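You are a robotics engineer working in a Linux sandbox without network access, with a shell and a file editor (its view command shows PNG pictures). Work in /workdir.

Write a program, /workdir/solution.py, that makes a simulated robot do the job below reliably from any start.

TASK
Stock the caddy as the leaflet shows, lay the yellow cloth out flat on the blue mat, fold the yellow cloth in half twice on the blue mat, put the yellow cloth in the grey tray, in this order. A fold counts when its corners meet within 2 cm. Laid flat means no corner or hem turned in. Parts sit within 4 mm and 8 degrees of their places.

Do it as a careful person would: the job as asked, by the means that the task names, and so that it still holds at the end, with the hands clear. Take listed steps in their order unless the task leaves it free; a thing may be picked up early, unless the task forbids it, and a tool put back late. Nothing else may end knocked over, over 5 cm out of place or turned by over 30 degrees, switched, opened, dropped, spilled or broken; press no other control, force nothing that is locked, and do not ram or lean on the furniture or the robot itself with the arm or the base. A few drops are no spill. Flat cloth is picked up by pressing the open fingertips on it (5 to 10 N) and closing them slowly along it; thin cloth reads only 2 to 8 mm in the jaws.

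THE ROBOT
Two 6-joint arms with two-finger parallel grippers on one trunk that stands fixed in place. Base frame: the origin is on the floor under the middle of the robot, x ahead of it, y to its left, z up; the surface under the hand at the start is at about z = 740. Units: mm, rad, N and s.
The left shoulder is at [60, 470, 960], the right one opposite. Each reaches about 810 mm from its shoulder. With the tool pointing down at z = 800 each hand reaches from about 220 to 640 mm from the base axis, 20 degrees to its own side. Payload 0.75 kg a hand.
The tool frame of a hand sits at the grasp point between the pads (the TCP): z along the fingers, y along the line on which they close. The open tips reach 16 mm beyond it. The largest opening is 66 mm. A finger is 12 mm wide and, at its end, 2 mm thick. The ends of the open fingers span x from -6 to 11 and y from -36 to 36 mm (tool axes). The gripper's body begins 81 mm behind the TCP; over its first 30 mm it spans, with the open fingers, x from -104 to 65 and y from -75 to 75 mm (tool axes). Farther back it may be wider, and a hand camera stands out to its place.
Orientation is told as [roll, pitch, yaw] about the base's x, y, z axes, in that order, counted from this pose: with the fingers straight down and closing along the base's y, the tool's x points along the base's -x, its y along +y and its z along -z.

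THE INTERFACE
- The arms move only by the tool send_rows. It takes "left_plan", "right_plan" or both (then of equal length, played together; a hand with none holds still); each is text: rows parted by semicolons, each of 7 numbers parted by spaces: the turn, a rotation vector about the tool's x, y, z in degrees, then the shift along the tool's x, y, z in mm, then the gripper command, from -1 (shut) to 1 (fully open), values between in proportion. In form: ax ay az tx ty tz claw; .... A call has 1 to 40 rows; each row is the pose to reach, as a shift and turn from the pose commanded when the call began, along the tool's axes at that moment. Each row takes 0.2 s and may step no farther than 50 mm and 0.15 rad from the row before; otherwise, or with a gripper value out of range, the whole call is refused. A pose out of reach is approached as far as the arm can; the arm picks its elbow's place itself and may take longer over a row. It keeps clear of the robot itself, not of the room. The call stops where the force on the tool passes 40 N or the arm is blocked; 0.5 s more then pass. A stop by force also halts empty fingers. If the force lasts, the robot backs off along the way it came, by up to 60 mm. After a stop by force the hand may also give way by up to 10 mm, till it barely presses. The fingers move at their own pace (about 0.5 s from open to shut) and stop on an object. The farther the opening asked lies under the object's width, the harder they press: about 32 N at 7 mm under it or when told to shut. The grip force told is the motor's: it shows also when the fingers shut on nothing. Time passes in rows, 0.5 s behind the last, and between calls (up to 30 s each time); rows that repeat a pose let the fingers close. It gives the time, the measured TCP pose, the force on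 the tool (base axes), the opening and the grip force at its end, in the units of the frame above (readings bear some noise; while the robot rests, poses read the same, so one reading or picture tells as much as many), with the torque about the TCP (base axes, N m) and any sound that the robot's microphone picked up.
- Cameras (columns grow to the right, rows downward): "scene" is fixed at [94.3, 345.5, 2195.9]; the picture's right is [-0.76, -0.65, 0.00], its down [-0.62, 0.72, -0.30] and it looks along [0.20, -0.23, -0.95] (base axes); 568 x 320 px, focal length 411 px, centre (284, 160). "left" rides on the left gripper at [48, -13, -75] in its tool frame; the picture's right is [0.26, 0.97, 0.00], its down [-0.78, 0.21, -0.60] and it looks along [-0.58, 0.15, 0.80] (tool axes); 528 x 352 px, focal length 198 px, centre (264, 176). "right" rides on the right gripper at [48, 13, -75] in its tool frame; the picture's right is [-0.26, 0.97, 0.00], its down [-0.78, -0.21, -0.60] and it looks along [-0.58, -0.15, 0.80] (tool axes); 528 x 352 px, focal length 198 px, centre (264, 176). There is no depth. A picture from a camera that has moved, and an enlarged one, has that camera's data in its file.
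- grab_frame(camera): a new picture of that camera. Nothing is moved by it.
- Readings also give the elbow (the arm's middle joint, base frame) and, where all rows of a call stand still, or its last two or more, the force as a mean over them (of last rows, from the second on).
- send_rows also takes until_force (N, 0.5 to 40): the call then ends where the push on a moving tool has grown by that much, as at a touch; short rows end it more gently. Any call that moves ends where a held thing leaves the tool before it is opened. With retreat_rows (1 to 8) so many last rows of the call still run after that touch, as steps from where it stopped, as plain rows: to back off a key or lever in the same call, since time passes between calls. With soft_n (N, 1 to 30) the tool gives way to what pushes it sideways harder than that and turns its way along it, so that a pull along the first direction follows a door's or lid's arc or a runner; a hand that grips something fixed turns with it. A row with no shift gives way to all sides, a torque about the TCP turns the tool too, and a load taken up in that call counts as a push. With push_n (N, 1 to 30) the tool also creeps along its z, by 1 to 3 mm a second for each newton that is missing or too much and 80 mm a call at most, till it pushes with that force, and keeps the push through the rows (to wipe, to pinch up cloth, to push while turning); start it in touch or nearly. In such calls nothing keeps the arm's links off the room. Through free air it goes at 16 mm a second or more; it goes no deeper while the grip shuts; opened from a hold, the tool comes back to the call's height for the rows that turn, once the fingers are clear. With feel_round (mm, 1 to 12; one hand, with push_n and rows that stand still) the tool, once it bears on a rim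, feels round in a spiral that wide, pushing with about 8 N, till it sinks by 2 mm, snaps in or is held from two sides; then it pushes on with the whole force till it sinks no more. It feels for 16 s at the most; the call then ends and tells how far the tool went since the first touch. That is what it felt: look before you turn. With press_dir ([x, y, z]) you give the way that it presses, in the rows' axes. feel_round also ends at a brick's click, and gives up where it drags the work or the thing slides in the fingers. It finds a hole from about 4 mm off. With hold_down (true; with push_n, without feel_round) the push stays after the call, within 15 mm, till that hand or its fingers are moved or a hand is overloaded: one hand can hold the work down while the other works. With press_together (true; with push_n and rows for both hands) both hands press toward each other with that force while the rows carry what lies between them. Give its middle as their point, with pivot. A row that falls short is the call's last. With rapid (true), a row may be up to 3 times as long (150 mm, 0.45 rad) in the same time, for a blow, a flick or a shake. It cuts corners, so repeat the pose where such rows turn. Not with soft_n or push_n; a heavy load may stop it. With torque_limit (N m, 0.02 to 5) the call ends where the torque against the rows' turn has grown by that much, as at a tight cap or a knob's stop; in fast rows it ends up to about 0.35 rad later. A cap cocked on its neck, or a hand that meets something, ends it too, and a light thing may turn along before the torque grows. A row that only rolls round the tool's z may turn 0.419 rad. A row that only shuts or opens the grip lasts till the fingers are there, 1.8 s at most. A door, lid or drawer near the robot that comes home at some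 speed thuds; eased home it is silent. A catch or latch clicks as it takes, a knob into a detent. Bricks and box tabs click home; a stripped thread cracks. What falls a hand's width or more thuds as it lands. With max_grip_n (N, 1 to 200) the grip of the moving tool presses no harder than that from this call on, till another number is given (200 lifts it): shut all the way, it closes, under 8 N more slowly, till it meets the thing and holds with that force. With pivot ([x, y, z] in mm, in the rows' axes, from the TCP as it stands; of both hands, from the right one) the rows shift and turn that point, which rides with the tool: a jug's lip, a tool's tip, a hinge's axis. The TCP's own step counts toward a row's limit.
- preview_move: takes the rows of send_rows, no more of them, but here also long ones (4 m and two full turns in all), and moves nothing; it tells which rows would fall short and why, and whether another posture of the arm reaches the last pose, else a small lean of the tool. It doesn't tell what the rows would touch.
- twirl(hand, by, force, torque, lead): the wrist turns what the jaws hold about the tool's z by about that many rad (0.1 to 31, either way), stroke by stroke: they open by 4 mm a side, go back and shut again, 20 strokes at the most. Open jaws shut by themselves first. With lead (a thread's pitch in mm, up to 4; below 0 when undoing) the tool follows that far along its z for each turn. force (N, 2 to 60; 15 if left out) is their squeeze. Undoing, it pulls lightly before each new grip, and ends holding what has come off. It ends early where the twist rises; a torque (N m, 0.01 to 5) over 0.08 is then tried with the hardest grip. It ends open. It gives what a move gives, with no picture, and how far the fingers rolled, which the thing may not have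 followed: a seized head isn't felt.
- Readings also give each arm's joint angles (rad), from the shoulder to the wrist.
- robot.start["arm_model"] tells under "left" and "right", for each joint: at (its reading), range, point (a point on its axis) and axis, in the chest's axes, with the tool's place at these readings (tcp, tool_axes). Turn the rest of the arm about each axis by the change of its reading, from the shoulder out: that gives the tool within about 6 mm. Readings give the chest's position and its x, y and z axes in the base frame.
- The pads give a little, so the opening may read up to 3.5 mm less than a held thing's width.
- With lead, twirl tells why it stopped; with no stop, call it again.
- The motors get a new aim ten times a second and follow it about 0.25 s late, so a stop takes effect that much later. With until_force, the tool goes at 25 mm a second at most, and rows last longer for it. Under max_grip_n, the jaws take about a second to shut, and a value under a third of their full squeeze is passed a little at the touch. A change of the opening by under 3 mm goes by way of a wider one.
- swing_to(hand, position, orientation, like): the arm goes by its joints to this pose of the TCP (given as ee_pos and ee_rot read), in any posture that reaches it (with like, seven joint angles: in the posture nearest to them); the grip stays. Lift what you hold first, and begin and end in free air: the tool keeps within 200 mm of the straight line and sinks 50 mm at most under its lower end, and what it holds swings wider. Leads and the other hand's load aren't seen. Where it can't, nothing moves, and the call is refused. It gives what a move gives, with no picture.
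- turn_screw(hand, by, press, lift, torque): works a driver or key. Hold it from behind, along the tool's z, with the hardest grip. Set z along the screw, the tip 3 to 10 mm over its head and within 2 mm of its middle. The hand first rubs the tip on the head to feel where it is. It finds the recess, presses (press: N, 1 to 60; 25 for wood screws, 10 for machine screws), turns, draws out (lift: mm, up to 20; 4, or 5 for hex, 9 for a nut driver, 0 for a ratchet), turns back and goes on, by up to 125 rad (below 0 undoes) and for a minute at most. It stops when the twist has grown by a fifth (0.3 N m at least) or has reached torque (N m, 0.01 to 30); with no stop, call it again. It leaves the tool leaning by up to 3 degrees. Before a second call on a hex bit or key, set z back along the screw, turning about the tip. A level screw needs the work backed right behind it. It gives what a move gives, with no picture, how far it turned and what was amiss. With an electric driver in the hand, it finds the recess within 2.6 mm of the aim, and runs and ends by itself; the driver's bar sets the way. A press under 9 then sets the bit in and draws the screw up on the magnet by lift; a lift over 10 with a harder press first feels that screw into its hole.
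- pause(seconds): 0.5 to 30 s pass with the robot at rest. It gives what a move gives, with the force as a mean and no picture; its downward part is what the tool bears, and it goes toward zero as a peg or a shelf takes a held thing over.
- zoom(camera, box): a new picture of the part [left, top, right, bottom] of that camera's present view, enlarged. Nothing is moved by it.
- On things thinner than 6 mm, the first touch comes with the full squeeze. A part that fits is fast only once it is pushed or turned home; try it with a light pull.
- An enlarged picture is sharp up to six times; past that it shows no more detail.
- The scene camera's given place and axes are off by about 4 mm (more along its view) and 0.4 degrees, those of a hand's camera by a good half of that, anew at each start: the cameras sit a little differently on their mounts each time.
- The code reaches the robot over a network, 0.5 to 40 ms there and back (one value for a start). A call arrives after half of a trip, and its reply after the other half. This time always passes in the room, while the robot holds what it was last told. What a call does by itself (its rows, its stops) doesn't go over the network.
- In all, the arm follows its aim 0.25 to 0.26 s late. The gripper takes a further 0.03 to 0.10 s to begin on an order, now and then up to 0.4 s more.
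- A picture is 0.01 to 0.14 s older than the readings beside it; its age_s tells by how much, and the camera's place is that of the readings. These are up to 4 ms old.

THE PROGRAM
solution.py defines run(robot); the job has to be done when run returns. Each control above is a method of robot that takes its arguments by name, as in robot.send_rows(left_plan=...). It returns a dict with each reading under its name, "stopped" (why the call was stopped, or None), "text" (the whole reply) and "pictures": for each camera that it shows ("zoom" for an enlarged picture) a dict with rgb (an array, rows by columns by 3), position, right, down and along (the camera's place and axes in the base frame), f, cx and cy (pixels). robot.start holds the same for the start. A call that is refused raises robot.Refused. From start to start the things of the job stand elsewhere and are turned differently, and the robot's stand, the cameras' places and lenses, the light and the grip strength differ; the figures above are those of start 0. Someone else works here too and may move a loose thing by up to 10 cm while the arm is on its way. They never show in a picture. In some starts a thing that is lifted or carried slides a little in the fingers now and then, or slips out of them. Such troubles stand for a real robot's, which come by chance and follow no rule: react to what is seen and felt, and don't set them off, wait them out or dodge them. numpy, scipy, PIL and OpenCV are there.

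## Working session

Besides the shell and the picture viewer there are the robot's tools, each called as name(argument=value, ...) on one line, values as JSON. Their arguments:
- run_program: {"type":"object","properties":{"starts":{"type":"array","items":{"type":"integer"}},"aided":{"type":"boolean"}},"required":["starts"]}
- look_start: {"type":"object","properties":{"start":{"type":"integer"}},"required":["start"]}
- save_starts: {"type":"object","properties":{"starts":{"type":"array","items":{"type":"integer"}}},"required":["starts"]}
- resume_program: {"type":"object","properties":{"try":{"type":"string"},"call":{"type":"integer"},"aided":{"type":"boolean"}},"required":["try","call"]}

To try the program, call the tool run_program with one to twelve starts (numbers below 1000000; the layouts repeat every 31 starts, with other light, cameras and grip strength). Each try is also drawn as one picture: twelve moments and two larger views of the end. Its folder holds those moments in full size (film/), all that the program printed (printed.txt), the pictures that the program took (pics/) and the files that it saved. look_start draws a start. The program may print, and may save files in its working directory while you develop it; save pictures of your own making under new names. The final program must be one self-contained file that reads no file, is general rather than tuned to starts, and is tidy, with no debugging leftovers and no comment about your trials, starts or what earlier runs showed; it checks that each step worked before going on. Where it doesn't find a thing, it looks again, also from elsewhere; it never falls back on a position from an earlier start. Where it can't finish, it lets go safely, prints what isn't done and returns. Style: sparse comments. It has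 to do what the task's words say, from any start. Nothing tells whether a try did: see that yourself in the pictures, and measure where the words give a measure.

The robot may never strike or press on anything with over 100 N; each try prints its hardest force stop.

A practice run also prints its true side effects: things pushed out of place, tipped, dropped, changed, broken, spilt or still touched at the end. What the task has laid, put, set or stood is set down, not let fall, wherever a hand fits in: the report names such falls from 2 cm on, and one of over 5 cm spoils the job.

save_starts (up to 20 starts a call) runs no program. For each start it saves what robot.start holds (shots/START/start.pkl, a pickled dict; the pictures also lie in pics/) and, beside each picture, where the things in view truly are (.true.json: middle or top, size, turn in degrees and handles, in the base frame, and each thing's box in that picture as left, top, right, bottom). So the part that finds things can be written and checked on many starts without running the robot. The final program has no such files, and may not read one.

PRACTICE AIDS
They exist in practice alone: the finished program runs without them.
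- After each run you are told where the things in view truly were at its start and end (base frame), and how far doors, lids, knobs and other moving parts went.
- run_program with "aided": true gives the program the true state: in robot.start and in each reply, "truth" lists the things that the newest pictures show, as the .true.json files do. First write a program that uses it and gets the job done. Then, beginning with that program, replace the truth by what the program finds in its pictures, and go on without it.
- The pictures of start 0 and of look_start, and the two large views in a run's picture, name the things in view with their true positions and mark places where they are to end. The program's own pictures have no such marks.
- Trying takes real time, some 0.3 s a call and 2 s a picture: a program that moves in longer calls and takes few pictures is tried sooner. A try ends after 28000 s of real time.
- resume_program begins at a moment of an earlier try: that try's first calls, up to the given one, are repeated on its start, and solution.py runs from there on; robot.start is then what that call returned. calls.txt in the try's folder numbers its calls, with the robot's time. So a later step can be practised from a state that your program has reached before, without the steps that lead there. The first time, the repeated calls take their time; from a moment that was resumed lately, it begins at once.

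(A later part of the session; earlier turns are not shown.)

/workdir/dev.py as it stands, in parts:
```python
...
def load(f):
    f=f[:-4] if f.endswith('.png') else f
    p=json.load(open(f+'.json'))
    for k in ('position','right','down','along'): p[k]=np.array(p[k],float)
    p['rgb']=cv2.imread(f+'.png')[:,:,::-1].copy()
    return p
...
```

```bash
cd /workdir && cat src/vision.py src/job.py
```

```text
# ---------------------------------------------------------------- pictures

BENCH, MAT, DARK, PALE, RED, BLUE, YELLOW, BROWN, GREEN, OTHER = (1 << k for k in range(10))
ANY = 1023
GROUND = BENCH | MAT


def colour_classes(rgb):
    logs = np.log(rgb + 8)
    a, b = logs[..., 0] - logs[..., 1], logs[..., 2] - logs[..., 1]
    light = rgb.mean(-1)
    grey = (abs(a - .01) < .19) & (abs(b + .04) < .2)
    rules = [(light < 22, DARK), (a > .78 - .35 * np.minimum(b + .3, 0), RED),
             ((a > np.maximum(.25, -.45 * b)) & (b > -1.1), BROWN),
             ((a > -.1) & (b < -.42), YELLOW), ((a < -.3) & (b < -.41), GREEN),
             ((a < -.39) & (b > .2), BLUE), ((a < .05) & (b > .16), MAT),
             ((a < -.18), BENCH), (grey & (light < 98), DARK), (grey, PALE)]
    return np.select([r for r, _ in rules], [c for _, c in rules], OTHER).astype(np.uint16)


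class View:
    """A picture with its colours balanced and classed; what the robot hides has class 0."""

    def __init__(self, world, camera, picture):
        self.world, self.arm = world, world.body.arms.get(camera)
        self.f, self.centre = picture['f'], np.array([picture['cx'], picture['cy']])
        self.told = camera_pose(picture)
        if self.arm:
            self.q = self.arm.joints(self.told @ inv(self.arm.mount))
        rgb = cv2.GaussianBlur(np.asarray(picture['rgb'], np.float32), (0, 0), .7)
        r, g, b = rgb.transpose(2, 0, 1)
        samples = [((g > 1.3 * r) & (g < 1.95 * r) & (g > 1.04 * b) & (b > 1.06 * r), (78, 120, 98)),
                   ((b > 1.3 * g) & (b < 2 * g) & (g > r) & (g < 1.5 * r) & (b > 50), (69, 82, 128))]
        seen, colour = max(samples, key=lambda s: s[0].sum())
        if seen.sum() > 3000:
            world.gains[camera] = np.float32(colour / np.median(rgb[seen], 0))
        self.rgb = rgb * world.gains.get(camera, 1)
        self.size = np.array(rgb.shape[1::-1])
        self.colours = colour_classes(self.rgb)
        self.classes = self.colours * ~self.robot_mask()

    def robot_mask(self):
        mask = np.zeros(self.rgb.shape[:2], np.uint8)
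        into = inv(self.pose())
        for arm in self.world.body.arms.values():
            pieces = arm.shape(arm.tool, arm.gap)[:4 if arm is self.arm else None]
            for piece in pieces:
                X = apply(into, piece)
                if (X[:, 2] > 8).sum() > 2:
                    cv2.fillConvexPoly(mask, cv2.convexHull(np.int32(self.pixels(X[X[:, 2] > 8]))), 1)
        spread = int(self.f * (.03 if self.arm else .01))
        near = cv2.dilate(mask, np.ones((2 * spread + 1,) * 2, np.uint8))
        dark = cv2.dilate(np.uint8(self.colours & (DARK | PALE | OTHER) > 0) * near, np.ones((5, 5), np.uint8))
        return dark > 0

    def pose(self, x=None):
        x = self.world.x if x is None else x
        if not self.arm:
            return self.told @ nudge(x[SCENE])
        error = x[ARM[self.arm.side]]
        return self.arm.true_pose(self.q, error) @ self.arm.camera_on_tool(error)

    def pixels(self, X):
        return X[..., :2] / np.maximum(X[..., 2:], 1) * self.f + self.centre - .5

    def project(self, X):
        return self.pixels(apply(inv(self.pose()), X))

    def on_plane(self, uv, z):
        C = self.pose()
        d = (np.asarray(uv, float) + .5 - self.centre) / self.f
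        d = d @ C[:3, :2].T + C[:3, 2]
        return C[:3, 3] + d * ((z - C[2, 3]) / np.minimum(d[..., 2:], -1e-3))

    def read(self, image, uv):
        """The image at these pixels, 0 outside it."""
        flat = np.clip(uv, -9, 9000).astype(np.float32).reshape(-1, 2)
        rows = np.resize(flat, (-(-len(flat) // 4096), 4096, 2))
        out = cv2.remap(image, rows, None, cv2.INTER_LINEAR if image.dtype == np.float32 else cv2.INTER_NEAREST)
        return out.reshape(-1, *image.shape[2:])[:len(flat)].reshape(uv.shape[:-1] + image.shape[2:])

    def find_edges(self, uv, normal, reach, inner, outer, lenience):
        """How far along each normal the picture has an edge, at best from an inner to an outer class."""
        s = np.arange(-np.ceil(reach.max()) - 3, np.ceil(reach.max()) + 3.1, .5)
        line = uv[:, None] + s[:, None] * normal[:, None]
        rgb, classes = self.read(self.rgb, line), self.read(self.classes, line)
        fits = (classes[:, :-10] & inner[:, None] > 0) & (classes[:, 10:] & outer[:, None] > 0)
        step = rgb[:, 6:-4] - rgb[:, 4:-6]
        shade = (outer == DARK)[:, None]
        strength = np.where(shade, np.maximum(-step.sum(-1), 0) / 1.7, norm(step))
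        fits &= np.where(shade, rgb[:, 10:].sum(-1) < .88 * rgb[:, :-10].sum(-1), classes[:, :-10] != classes[:, 10:])
        s = s[5:-5]
        rated = strength * np.maximum(fits, lenience) * (abs(s) <= reach[:, None]) * (1 - .3 * abs(s) / reach[:, None])
        best = rated.argmax(1)
        near = np.clip(best[:, None] + np.arange(-3, 4), 0, len(s) - 1)
        weights = np.take_along_axis(strength, near, 1) ** 2 + 1e-9
        return (weights * s[near]).sum(1) / weights.sum(1), rated.max(1) > 3.5


# ---------------------------------------------------------------- things

def ring(count):
    return np.c_[toward(np.arange(count) * 2 * np.pi / count).T, np.zeros(count)]


def outline(half, spacing):
    """Points on a rectangle's sides and their outward normals."""
    points, normals = [], []
    for out in ring(4).round():
        side = np.cross(UP, out)
        length = abs(side[:2]) @ half - 5
        for t in np.linspace(-length, length, int(2 * length / spacing) + 2):
            points.append(out * at(half, 0) + t * side)
            normals.append(out)
    return np.array(points), np.array(normals)


def edge_set(X, out, inner, outer, along=None):
    along = np.cross(UP, out) if along is None else along
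    return [np.broadcast_to(v, np.shape(X)) for v in (X, along, out)] + \
        [np.broadcast_to(v, len(X)) for v in (inner, outer)]


class Thing:
    """A rigid thing whose frame lies in the middle of its foot."""
    yaws = np.zeros(1)
    grid, least, enough, lenience = 6., .55, 50, 0.
    slack = (6, 6, .01, 1e-4, 1e-4, .05)

    def __init__(self, name):
        self.name = name
        self.base = self.slot = self.world = self.holder = None
        self.stocked = False

    def local(self, x=None):
        return self.base @ nudge((self.world.x if x is None else x)[self.slot])

    @property
    def pose(self):
        return self.holder.tool @ self.local() if self.holder else self.local()

    @property
    def xy(self):
        return self.pose[:2, 3]

    @property
    def yaw(self):
        return heading(self.pose[:, 0])

    def bonus(self, view, place):
        return 0.

    def hides(self, eye, X):
        return np.zeros(len(X), bool)


class Slab(Thing):
    def __init__(self, name, size, colour, around, period):
        super().__init__(name)
        self.half, self.height = np.array(size[:2]) / 2, size[2]
        self.colour, self.around, self.radius = colour, around, norm(self.half)
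        self.yaws = np.arange(-period / 2, period / 2, np.pi / 36)

    def probes(self):
        X, out = outline(self.half, self.half[0] / 2.5)
        top = self.height * UP
        return [(np.vstack([top, X - 7 * out + top, X[::3] / 2 + top]), self.colour),
                (X + 9 * out + top, ANY & ~self.colour)]

    def hull(self, margin=0.):
        x, y = self.half + margin
        return block((0, -x, x, -y, y), (self.height, -x, x, -y, y), (4, 4, 2))

    def edges(self, eye):
        X, out = outline(self.half, self.half[0] / 22)
        X[:, 2] = np.where(((eye - X) * out).sum(1) > 0, 0, self.height)
        return [edge_set(X, out, self.colour, self.around)]

    def beyond(self, xy):
        """How far these points lie outside the outline; below 0 within it."""
        return (abs((xy - self.xy) @ self.pose[:2, :2]) - self.half).max(-1)

    def distance(self, X):
        d = np.c_[abs(X[:, :2]) - self.half, X[:, 2] - self.height]
        return norm(np.maximum(d, 0)) + np.minimum(d.max(1), 0)


class Tray(Slab):
    FLOOR = 4.

    def __init__(self):
        super().__init__('grey tray', (215, 215, 20), PALE, GROUND, np.pi / 2)

    def distance(self, X):
        hollow = np.minimum((self.half - 3 - abs(X[:, :2])).min(1), X[:, 2] - self.FLOOR)
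        return np.maximum(super().distance(X), hollow)


class Caddy(Slab):
    FLOOR = 6.
    slack = (6, 6, 1, .008, .008, .06)

    def __init__(self, parts):
        super().__init__('caddy', (190, 124, 34), DARK, GROUND, 2 * np.pi)
        self.parts = parts

    def probes(self):
        (top, colour), (around, _) = super().probes()
        return [(top, ANY & ~GROUND if self.parts[0].stocked else colour), (around, ANY & ~DARK)]

    def bonus(self, view, place):
        light, signs = view.rgb.mean(-1) * (view.classes & (DARK | PALE) > 0), []
        for p in self.parts:
            if p.stocked:
                axis = at(p.hole, 0) + np.outer(np.linspace(45, p.levels[1], 6), UP)
                signs.append(view.read(view.classes, place(axis)) & p.colour > 0)
            else:
                top, hole = (view.read(light, place(at(p.hole, self.height) + ring(6) * (p.bore + d))) for d in (5, -5))
                signs.append(np.clip(3 * (top - hole) / (top + 1), -1, 1) * (top > 0) * (hole > 0))
        return np.hstack(signs).mean(-1)

    def edges(self, eye):
        return super().edges(eye) + [edge_set(at(p.hole, self.height) + ring(32) * p.bore, -ring(32), DARK | PALE, DARK)
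                                     for p in self.parts if not p.stocked]

    def hides(self, eye, X):
        t = (self.height - eye[2]) / np.minimum(X[:, 2] - eye[2], -1)
        return (X[:, 2] < self.height - 1) & (abs(eye[:2] + t[:, None] * (X - eye)[:, :2]) < self.half).all(1)

    def seat(self, part):
        return apply(self.pose, at(part.hole, self.FLOOR))


class Leaflet(Thing):
    """A card folded like a tent; its x axis points from the printed side to the back."""
    HALF, HEIGHT = np.array([96., 210.]), 265.
    yaws = np.arange(-.5, .51, .05)
    grid, radius = 8., 231.

    def face(self, across, up):
        return np.array([[self.HALF[0] * (z / self.HEIGHT - 1), y, z] for z in up for y in across])

    def probes(self):
        across = np.linspace(-200, 200, 7)
        return [(np.vstack([self.face([0], [8]), self.face(across, [8]), self.face([-203, 203], [40, 80, 120])]), PALE),
                (np.vstack([self.face(across, [0]) - [9, 0, 0], self.face([-222, 222], [3, 25, 50])]), ANY & ~PALE)]

    def distance(self, X):
        slope = unit([self.HEIGHT, self.HALF[0]])
        d = np.c_[(abs(X[:, 0]) - self.HALF[0]) * slope[0] + X[:, 2] * slope[1],
                  abs(X[:, 1]) - self.HALF[1], X[:, 2] - self.HEIGHT]
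        return norm(np.maximum(d, 0)) + np.minimum(d.max(1), 0) - 8


class Part(Thing):
    """A container, given by its profile of (height, radius), and its hole in the caddy."""
    grid, least, enough, lenience = 3., .3, 20, .45
    slack = (7, 7, .3, .002, .002, 1e-4)

    def __init__(self, name, profile, cap_from, colour, cap_colour, grip_at, hole, bore):
        super().__init__(name)
        self.levels, self.radii = np.array(profile, float).T
        self.radius, self.height = self.radii[0], self.levels[-1]
        self.cap_from, self.colour, self.cap_colour = cap_from, colour, cap_colour
        self.grip_at, self.hole, self.bore = grip_at, np.array(hole, float), bore

    def radius_at(self, z):
        return np.interp(z, self.levels, self.radii)

    def probes(self):
        r, heights = self.radius, self.levels[1] * np.array([.14, .3, .92])
        return [(np.array([[r * np.cos(a), r * np.sin(a), z] for z in heights for a in (0, -.5, .5)]), self.colour),
                (np.array([[0, s * (r + 7), z] for z in heights for s in (-1, 1)] + [[r + 8, 0, 0]]), ANY & ~self.colour),
                (np.array([[0, s * self.radii[-1] / 2, self.height - 5] for s in (-1, 0, 1)]), self.cap_colour)]

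    def hull(self, margin=0.):
        return np.vstack([ring(8) * (self.radius + margin) + z * UP
                          for z in np.linspace(-margin, self.height + margin, 4)])

    def crosses(self, eye, X, before):
        """Whether the sight lines to X meet the part, before X or anywhere."""
        d = X - eye
        middle = (at((0, 0), self.height / 2) - eye) @ d.T / norm(d) ** 2
        t = middle[:, None] + np.linspace(-.6, .6, 101) * self.height / norm(d)[:, None]
        P = eye + t[..., None] * d[:, None]
        inside = (P[..., 2] > 0) & (P[..., 2] < self.height) & (norm(P[..., :2]) < self.radius_at(P[..., 2]))
        return (inside & ((t < 1) | (not before))).any(1)

    def hides(self, eye, X):
        return self.crosses(eye, X, True)

    def edges(self, eye):
        sets = []
        z = np.arange(2, self.height - 1, 3.)
        r = self.radius_at(z)
        straight = abs(self.radius_at(z + 1.5) - self.radius_at(z - 1.5)) < .05
        z, r = z[straight], r[straight]
        for side in (-1, 1):
            out = np.c_[toward(heading(eye) + side * np.arccos(np.minimum(r / norm(eye[:2]), 1))).T, 0 * z]
            sets.append((out * r[:, None] + np.outer(z, UP), out, 0 * out + UP))
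        for z, r in zip(self.levels, self.radii):
            out = ring(48 if z == 0 else 28)
            sets.append((out * r + z * UP, out, np.cross(UP, out)))
        X, out, along = (np.vstack(v) for v in zip(*sets))
        on = ~self.crosses(eye, X + .6 * out, False)
        colour = np.where(X[:, 2] > self.cap_from, self.cap_colour, self.colour)
        sets = [edge_set(X[on], out[on], colour[on], ANY & ~colour[on], along[on])]
        if not self.colour & self.cap_colour:
            out = ring(28)
            X = out * self.radius_at(self.cap_from + .2) + self.cap_from * UP
            on = (unit(eye - X) * out).sum(1) > .15
            sets.append(edge_set(X[on], UP, self.colour, self.cap_colour, np.cross(UP, out[on])))
        return sets

    def distance(self, X):
        d = np.stack([norm(X[:, :2])[:, None] - self.radii[1:], X[:, 2:] - self.levels[1:]], -1)
        return (norm(np.maximum(d, 0)) + np.minimum(d.max(-1), 0)).min(1)


def leaflet_parts():
    """The parts in the leaflet's order."""
    return [
        Part('alcohol dispenser', [(0, 26), (69, 26), (78, 17), (84, 17), (98, 21)], 78, PALE, PALE | DARK, 60, (-60, 26.4), 26.6),
        Part('flux remover can', [(0, 21), (98, 21.2), (120, 20.8), (125, 15.5)], 98, RED, DARK, 84, (7, 28), 21.6),
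        Part('lacquer bottle', [(0, 19), (66, 19), (74, 13.3), (92, 13.3)], 74, BLUE, PALE, 60, (66, 28), 19.6),
        Part('swab tube', [(0, 16.5), (91, 16.5), (91.1, 17.2), (104, 17)], 91, YELLOW, PALE, 78, (-60, -36.6), 17.1),
        Part('flux bottle', [(0, 13.5), (64, 13.5), (73, 7.5), (88, 7.5), (100, 2.5)], 73, BROWN, DARK, 58, (7, -35), 14.1),
        Part('solder tube', [(0, 10.5), (68, 10.5), (68.1, 11.2), (80, 11)], 68, GREEN, PALE | DARK, 60, (66, -35), 11.1)]


# ---------------------------------------------------------------- what stands where
< truncated lines 333-342 >
... filter over the places of things and the errors of arms and cameras."""

    def __init__(self, body):
        self.body, self.gains = body, {}
        self.parts = leaflet_parts()
        self.caddy = Caddy(self.parts)
        self.mat = Slab('blue mat', (390, 390, 2), MAT, BENCH, np.pi / 2)
        self.tray = Tray()
        self.leaflet = Leaflet('leaflet')
        self.things = [self.mat, self.tray, self.leaflet, self.caddy] + self.parts
        self.x = np.zeros(54 + 6 * len(self.things))
        self.P = np.eye(len(self.x))
        self.forget(SCENE, [4, 4, 8, .007, .007, .007])
        for k, thing in enumerate(self.things):
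            thing.world, thing.slot = self, slice(54 + 6 * k, 60 + 6 * k)
        for side, arm in body.arms.items():
            arm.error = self.x[ARM[side]]
            self.forget(ARM[side], ARM_SPREAD)
            self.tie_fingertips(arm)

    def forget(self, slot, spread):
        self.x[slot] = self.P[slot, :] = self.P[:, slot] = 0
        self.loosen(slot, spread)

    def loosen(self, slot, spread):
        self.P[slot, slot] += np.diag(np.square(spread))

    def put(self, thing, T, spread=None, holder=None):
        thing.base, thing.holder = T, holder
        self.forget(thing.slot, thing.slack if spread is None else spread)

    def tie_fingertips(self, arm):
        """However the joints err, the fingertips lie within some millimetres of their reading."""
        slot = ARM[arm.side]
        q = arm.joints(arm.pointing(at((420, arm.shoulder[1] / 3), TABLE + 100)))
        H = np.array([arm.true_pose(q, e)[:3, 3] - arm.forward(q)[:3, 3] for e in np.eye(21) * 1e-4]).T / 1e-4
        P = self.P[slot, slot]
        P -= P @ H.T @ np.linalg.solve(H @ P @ H.T + 25 * np.eye(3), H @ P)

    def look(self, camera):
        return View(self, camera, self.body.robot.grab_frame(camera=camera)['pictures'][camera])

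    def zoom(self, camera, points):
        """An enlarged picture that holds these points."""
        arm, whole = self.body.arms.get(camera), self.body.robot.start['pictures'][camera]
        C = arm.tool @ arm.camera_on_tool() if arm else camera_pose(whole) @ nudge(self.x[SCENE])
        size = np.array(whole['rgb'].shape[1::-1])
        X = apply(inv(C), points)
        uv = np.clip(X[:, :2] / np.maximum(X[:, 2:], 1) * whole['f'] + size / 2, 0, size)
        half = size / 2 * max((np.ptp(uv, axis=0) / size).max(), 1 / 6)
        if half[0] > .45 * size[0]:
            return self.look(camera)
        middle = np.clip((uv.min(0) + uv.max(0)) / 2, half, size - half)
        box = [int(round(v)) for v in (*(middle - half), *(middle + half))]
        return View(self, camera, self.body.robot.zoom(camera=camera, box=box)['pictures']['zoom'])

    def ground(self, xy):
        for slab, top in ((self.tray, TABLE + Tray.FLOOR), (self.mat, MAT_TOP)):
            if slab.base is not None and slab.beyond(xy) < 0:
                return top
        return TABLE

    def rate(self, thing, views, xy, yaw):
        """How well the thing, standing at each of these places, explains the views."""
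        groups = thing.probes()
        hits, shown = np.zeros((2, len(groups), len(xy)))
        bonus = 0.
        for view in views:
            angle = heading((view.pose()[:2, 3] - xy).T) if isinstance(thing, Part) else yaw
            c, s = np.cos(angle)[:, None], np.sin(angle)[:, None]

            def place(X):
                return view.project(np.stack([xy[:, :1] + c * X[:, 0] - s * X[:, 1],
                                              xy[:, 1:] + s * X[:, 0] + c * X[:, 1], TABLE + X[:, 2] + 0 * c], -1))
            weight = np.minimum(norm(np.ptp(place(groups[0][0][::3]), axis=1)) / 14, 1) ** 2
            for k, (X, colour) in enumerate(groups):
                classes = view.read(view.classes, place(X))
                hits[k] += weight * (classes & colour > 0).mean(1)
                shown[k] += weight * (classes > 0).mean(1)
            bonus = bonus + thing.bonus(view, place)
        share = hits / (shown + .08)
        share[2:] = .5 + .5 * share[2:]
        return share.prod(0) * (1 + bonus / (shown[0] + .08))

    def gone(self, thing, views):
        """Whether the views show bare bench where the thing stood."""
        X = apply(thing.pose, thing.hull() * [.6, .6, .8])
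        classes = np.hstack([view.read(view.classes, view.project(X)) for view in views])
        return (classes & GROUND > 0).sum() > .35 * (classes > 0).sum() + 2

    def search(self, thing, views, near=None, within=150.):
        """Put the thing where the views show it best; False if they do not show it."""
        xy = np.stack(np.meshgrid(*[np.arange(*r, thing.grid) for r in WORK_AREA]), -1).reshape(-1, 2)
        if near is not None:
            xy = xy[norm(xy - near) < within]
        if isinstance(thing, (Part, Caddy)):
            xy = xy[norm(xy - self.body.left.shoulder[:2]) < 830]
        for other in self.things[1:3]:
            if other.base is not None and other is not thing:
                xy = xy[other.distance(apply(inv(other.pose), np.c_[xy, np.full(len(xy), TABLE)])) > 0]
        X, colour = thing.probes()[0]
        if not isinstance(thing, Leaflet):
            X = X[::3] * UP if isinstance(thing, Part) else ring(8) * (thing.half.min() - 12) + X[0]
        X = np.c_[xy, np.full(len(xy), TABLE)][:, None] + X[:9]
        classes = np.hstack([view.read(view.classes, view.project(X)) for view in views])
        xy = xy[(classes & colour > 0).sum(1) > (.6 if isinstance(thing, Slab) else .25) * (classes > 0).sum(1) + .5]
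        if not len(xy):
            return False
        scores = np.array([self.rate(thing, views, xy, np.full(len(xy), yaw)) for yaw in thing.yaws])
        turn, spot = np.unravel_index(scores.argmax(), scores.shape)
        note('search', thing.name, xy[spot], np.degrees(thing.yaws[turn]), scores.max(), len(xy))
        if scores.max() < thing.least:
            return False
        z = self.ground(xy[spot]) if isinstance(thing, Part) else TABLE
        self.put(thing, pose(at(xy[spot], z), rot(0, 0, thing.yaws[turn])))
        return True

    def seen_from(self, view, thing, x):
        """The thing's pose in the camera's frame under the state x."""
        T = thing.local(x)
        if thing.holder is view.arm is not None:
            return inv(view.arm.camera_on_tool(x[ARM[view.arm.side]])) @ T
        return inv(view.pose(x) @ nudge(x[SHAKE])) @ T

    def visible_edges(self, view, thing, T):
        eye = inv(T)[:3, 3]
        X, along, out, inner, outer = (np.concatenate(v) for v in zip(*thing.edges(eye)))
        uv = view.pixels(apply(T, X))
        normal = unit((view.pixels(apply(T, X + .1 * along)) - uv)[:, ::-1] * [1, -1])
        normal *= np.sign(((view.pixels(apply(T, X + .1 * out)) - uv) * normal).sum(1))[:, None]
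        shown = (view.read(view.classes, uv + 3 * normal) > 0) & (view.read(view.classes, uv - 3 * normal) > 0)
        shown &= apply(T, X)[:, 2] > 20
        for other in [self.caddy] + self.parts:
            if other is not thing and other.base is not None:
                into = inv(other.pose) @ thing.pose
                shown &= ~other.hides(apply(into, eye), apply(into, X))
        return X[shown], uv[shown], normal[shown], inner[shown], outer[shown]

    def fit(self, view, thing, least=.5):
        """Match the thing's edges and learn from them. None if too little of it shows."""
        self.forget(SHAKE, [.25] * 3 + [.0008] * 3)
        x, L = self.x.copy(), np.linalg.cholesky(self.P + 1e-12 * np.eye(len(self.x)))
        used = np.r_[SHAKE, thing.slot, ARM[view.arm.side] if view.arm else SCENE]
        for shrink in (1, .5, .2, 0):
            T = self.seen_from(view, thing, x)
            X, uv, normal, inner, outer = self.visible_edges(view, thing, T)
            if len(X) < thing.enough:
                return None
            H = np.zeros((len(X), len(x)))
            for k in used:
                moved = self.seen_from(view, thing, x + 1e-5 * (np.arange(len(x)) == k))
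                H[:, k] = ((view.pixels(apply(moved, X)) - uv) * normal).sum(1) / 1e-5
            A = H @ L
            blur = np.hypot(.6, .3 * view.f / np.median(apply(T, X)[:, 2]))
            reach = np.minimum(2.5 * norm(A), 45) * shrink + 3.5 * blur
            offset, found = view.find_edges(uv, normal, reach, inner, outer, thing.lenience)
            target, miss = offset + H @ (x - self.x), offset
            for scale in np.geomspace(reach.max() / 2, blur, 8):
                weight = found / (1 + (miss / scale / 1.5) ** 2) ** 2 / max(blur, scale / 2) ** 2 * min(1, 40 / len(X))
                info = np.eye(len(x)) + A.T @ (A * weight[:, None])
                y = np.linalg.solve(info, A.T @ (weight * target))
                miss = target - A @ y
            x = self.x + L @ y
        good = found & (abs(miss) < 2.2 * blur)
        note('fit', thing.name, view.arm.side if view.arm else 'scene', good.sum(), '/', len(X), 'rms', float(np.sqrt(np.mean(miss[good] ** 2))) if good.any() else 0, 'y', norm(y), 'd', (x - self.x)[thing.slot] * [1, 1, 1, 57, 57, 57])
        self.debug = uv + normal * (offset - miss)[:, None], good; snap(view, self, thing.name)  # DEV
        if good.mean() < least or norm(y) > 7:
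            return False
        self.x[:] = x
        P = L @ np.linalg.solve(info, L.T)
        self.P = (P + P.T) / 2
        return True

    def clearance(self, X, ignore=()):
        """The least distance from these points to anything that stands on the bench."""
        least = min(60., np.maximum(X[:, 0] - PLINTH[0], X[:, 2] - PLINTH[1]).min())
        for thing in self.things[1:]:
            if thing.base is not None and thing not in ignore and not thing.holder:
                local = apply(inv(thing.pose), X)
                local = local[norm(local[:, :2]) < thing.radius + least]
                least = thing.distance(local).min(initial=least)
        return least


# ---------------------------------------------------------------- looking round

HIGH = TABLE + 290


class Worker:
    def __init__(self, body, world):
        self.body, self.world = body, world

    def room(self, arm, T, gap, ignore=()):
        """The least distance of hand, forearm and load, at this pose, from the other things."""
        X = arm.shape(T, gap, 1)
        X += [apply(T @ p.local(), p.hull()) for p in self.world.parts if p.holder is arm and p not in ignore]
        return self.world.clearance(np.vstack(X), ignore)

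    def way_to(self, arm, T):
        """Up, across above whatever stands between, and down to T."""
        A = arm.goal
        for z in np.arange(max(min(A[2, 3], T[2, 3]), TABLE + 50), HIGH + 200, 25):
            up, over = (arm.within_reach(shifted(P, max(0, z - P[2, 3]) * UP)) for P in (A, T))
            way = [up] + arm.route(up, over)
            if z > HIGH or all(self.room(arm, P, OPEN) > 16 for P in way[1:-1]):
                return way + [T]
        return arm.route(A, T)

    def travel(self, arm, T, **options):
        arm.trim *= .5
        return self.body.move(arm, *self.way_to(arm, T), **{'speed': 230., 'rest': 1, **options})

    def park(self, arm):
        self.travel(arm, arm.pointing(at(arm.shoulder[:2] * [1, 1.35] + [270, 0], HIGH)))

    def find_mat(self):
        world = self.world
        for arm in (None, self.body.left):
            if arm:
                self.park(arm)
            view = world.look('scene')
            if world.search(world.mat, [view]) and world.fit(view, world.mat):
                return view
        raise Failed('the blue mat was not found')

    def calibrate(self, arm):
        """Look at the mat in several postures to learn how arm and camera truly stand."""
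        world, views, fitted = self.world, [], 0
        out = toward(arm.bearing(world.mat.xy))
        distance = norm(world.mat.xy - arm.shoulder[:2])
        for back, aside, z, spin, lean in ((90, 110, 300, -1.3, -.1), (170, 0, 400, 0, -.2),
                                           (90, -110, 300, 1.3, -.1), (260, 0, 220, 0, .25)):
            p = at(arm.shoulder[:2] + out * min(distance - back, 500) + perp(out) * aside, TABLE + z)
            self.travel(arm, arm.pointing(p, arm.bearing(p) + spin, lean), opening=OPEN)
            views.append(world.look(arm.side))
            fitted += bool(world.fit(views[-1], world.mat))
        if fitted < 2:
            raise Failed('the %s hand camera does not find the mat' % arm.side)
        return views

    def sweep(self, arm, stations):
        views = []
        for bearing, distance, spin in stations:
            bearing, spin = np.sign(arm.shoulder[1]) * np.array([bearing, spin])
            p = at(arm.shoulder[:2] + toward(bearing) * distance, HIGH + 20)
            self.travel(arm, arm.pointing(p, bearing + spin))
            views += [self.world.look(arm.side)]
        return views + [self.overview()]

    def overview(self):
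        return self.world.zoom('scene', block((TABLE, 230, 800, -120, 640), (TABLE + 120, 230, 800, -120, 640), (2, 2, 2)))

    def locate(self, thing, views, near=None):
        world = self.world
        before = thing.base, world.x.copy(), world.P.copy()
        if world.search(thing, views, near):
            if isinstance(thing, Leaflet) or any([world.fit(view, thing, .45) for view in views]):
                return True
        thing.base, world.x[:], world.P = before
        return False

    def seek(self, thing):
        """Look for a thing from more and more places."""
        views = []
        for stations in ([(-.9, 470, 0), (-.1, 400, 0)], [(-.5, 560, .9), (-1.1, 300, -.6), (.2, 500, -1)]):
            views += self.sweep(self.body.right if thing is self.world.tray else self.body.left, stations)
            if self.locate(thing, views):
                return views
        raise Failed('the %s was not found' % thing.name)

    def refresh(self, views, *others):
        """Follow whatever has been moved since it was last seen."""
        world = self.world
        for thing in world.things[3:]:
            if thing.base is not None and not (thing.holder or thing.stocked or thing in others) \
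                    and world.gone(thing, views):
                note('GONE', thing.name)
                self.locate(thing, views, thing.xy)
        for part in world.parts:
            if part.stocked:
                world.put(part, pose(world.caddy.seat(part)))

    def survey(self):
        body, world = self.body, self.world
        for arm in body.arms.values():
            body.swing(arm, arm.tool)
        self.park(body.right)
        scene = self.find_mat()
        views = self.calibrate(body.left)
        views = self.sweep(body.left, [(-.5, 520, .3), (0, 480, -.4), (0, 250, -.3)]) + views + [scene]
        for thing in world.things[1:]:
            if not self.locate(thing, views) and thing is not world.tray:
                self.seek(thing)
        return views  # DEV
```

View /workdir/runs/079_start80/pics/007_scene.png

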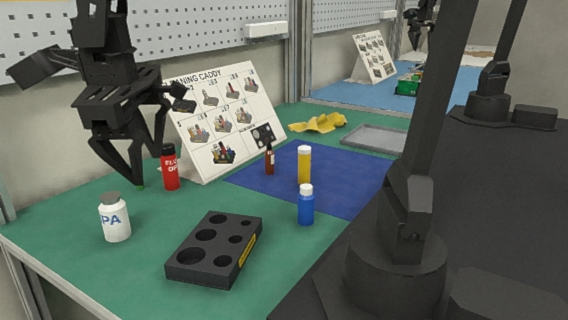

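```bash
cd /workdir; python3 - <<'E'
import json,glob
seen=set()
for f in sorted(glob.glob('runs/*/pics/000_scene.json'))+sorted(glob.glob('shots/*/pics/000_scene.json')):
    k=f.split('/')[1].split('start')[-1]
    if k in seen: continue
    seen.add(k)
    d=json.load(open(f))
    print(k,{a:d[a] for a in d if a in('position','along','f')})
E
```

```text
3 {'position': [77.2, 234.4, 1930.5], 'along': [0.306, -0.0835, -0.9484], 'f': 386.5}
10 {'position': [10.9, 593.1, 1798.2], 'along': [0.3264, -0.534, -0.7799], 'f': 379.1}
13 {'position': [-213.4, 879.8, 1863.8], 'along': [0.4314, -0.5588, -0.7083], 'f': 439.6}
17 {'position': [184.5, -108.9, 1976.8], 'along': [0.2423, 0.0689, -0.9678], 'f': 439.6}
19 {'position': [167.1, 160.9, 2022.4], 'along': [0.1675, -0.1957, -0.9663], 'f': 317.2}
7 {'position': [45.7, 41.3, 1950.0], 'along': [0.3437, 0.0146, -0.939], 'f': 439.6}
16 {'position': [-148.3, -41.5, 2273.5], 'along': [0.3178, 0.0917, -0.9437], 'f': 439.6}
18 {'position': [176.8, 41.6, 1866.3], 'along': [0.2127, 0.0153, -0.977], 'f': 380.3}
0 {'position': [94.3, 345.5, 2195.9], 'along': [0.1978, -0.2306, -0.9527], 'f': 411.0}
6 {'position': [-269.6, 841.1, 1988.6], 'along': [0.4789, -0.4837, -0.7326], 'f': 439.6}
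1 {'position': [187.4, -237.5, 1923.4], 'along': [0.2411, 0.2234, -0.9444], 'f': 354.4}
2 {'position': [219.7, -312.2, 1860.4], 'along': [0.1624, 0.2459, -0.9556], 'f': 331.2}
4 {'position': [204.0, 92.5, 1967.3], 'along': [0.1565, -0.0849, -0.984], 'f': 341.8}
5 {'position': [213.6, 83.6, 1887.5], 'along': [0.2041, -0.0779, -0.9759], 'f': 374.6}
8 {'position': [195.6, 668.2, 1704.6], 'along': [0.197, -0.5024, -0.8419], 'f': 265.9}
9 {'position': [193.7, 294.1, 1956.8], 'along': [0.1931, -0.2876, -0.9381], 'f': 319.6}
11 {'position': [205.2, 51.3, 1984.8], 'along': [0.171, -0.0678, -0.9829], 'f': 336.1}
12 {'position': [157.2, 158.5, 1963.5], 'along': [0.2741, -0.1573, -0.9487], 'f': 372.4}
14 {'position': [81.5, 339.8, 2204.7], 'along': [0.182, -0.2513, -0.9506], 'f': 355.2}
15 {'position': [167.4, 169.9, 1913.9], 'along': [0.2148, -0.1349, -0.9673], 'f': 323.9}
36 {'position': [219.4, -725.9, 1489.1], 'along': [0.2465, 0.6909, -0.6797], 'f': 326.3}
41 {'position': [198.6, 239.5, 1808.4], 'along': [0.1785, -0.289, -0.9405], 'f': 277.5}
43 {'position': [178.5, -104.4, 1946.8], 'along': [0.2161, 0.0456, -0.9753], 'f': 355.9}
44 {'position': [148.3, 780.5, 1642.1], 'along': [0.2296, -0.5986, -0.7674], 'f': 289.7}
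45 {'position': [197.5, 102.2, 1991.9], 'along': [0.1508, -0.1368, -0.9791], 'f': 305.4}
46 {'position': [178.3, -95.9, 1940.0], 'along': [0.2712, 0.1385, -0.9525], 'f': 412.8}
62 {'position': [229.7, -27.3, 1885.6], 'along': [0.1136, 0.0791, -0.9904], 'f': 304.1}
63 {'position': [155.8, -176.8, 1955.2], 'along': [0.2712, 0.1724, -0.947], 'f': 390.6}
64 {'position': [126.4, 81.6, 1975.0], 'along': [0.196, -0.118, -0.9735], 'f': 305.0}
65 {'position': [92.8, -136.9, 2183.0], 'along': [0.2006, 0.1012, -0.9744], 'f': 433.6}
66 {'position': [112.7, -315.2, 2174.7], 'along': [0.2435, 0.2503, -0.937], 'f': 439.6}
67 {'position': [177.2, 470.3, 1903.9], 'along': [0.1596, -0.3544, -0.9214], 'f': 277.6}
68 {'position': [152.0, -208.0, 1907.3], 'along': [0.2702, 0.2006, -0.9417], 'f': 405.6}
69 {'position': [149.9, 310.9, 2222.4], 'along': [0.1655, -0.2177, -0.9619], 'f': 349.5}
70 {'position': [73.2, 95.9, 2220.8], 'along': [0.2435, 0.0096, -0.9699], 'f': 439.6}
71 {'position': [196.2, -85.8, 1955.3], 'along': [0.2082, 0.0538, -0.9766], 'f': 375.1}
72 {'position': [31.0, 256.6, 1919.0], 'along': [0.3826, -0.1603, -0.9099], 'f': 395.9}
73 {'position': [162.9, -74.0, 1956.7], 'along': [0.2805, 0.0944, -0.9552], 'f': 439.6}
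74 {'position': [42.5, 450.4, 2254.0], 'along': [0.2674, -0.3099, -0.9124], 'f': 435.6}
75 {'position': [211.8, -115.3, 1917.4], 'along': [0.1546, 0.1105, -0.9818], 'f': 310.8}
76 {'position': [188.4, 371.7, 1844.9], 'along': [0.1502, -0.3291, -0.9323], 'f': 252.3}
77 {'position': [37.8, -201.1, 2249.0], 'along': [0.25, 0.1374, -0.9584], 'f': 415.1}
78 {'position': [96.9, -144.3, 1968.2], 'along': [0.2905, 0.0816, -0.9534], 'f': 439.6}
79 {'position': [52.8, -359.6, 2169.6], 'along': [0.317, 0.2258, -0.9212], 'f': 439.6}
80 {'position': [-37.2, 873.2, 1199.3], 'along': [0.5043, -0.7626, -0.4052], 'f': 372.1}
81 {'position': [-96.6, -33.9, 2303.1], 'along': [0.2853, 0.0862, -0.9546], 'f': 439.6}
94 {'position': [67.7, 450.2, 2273.6], 'along': [0.2298, -0.3109, -0.9223], 'f': 419.5}
```

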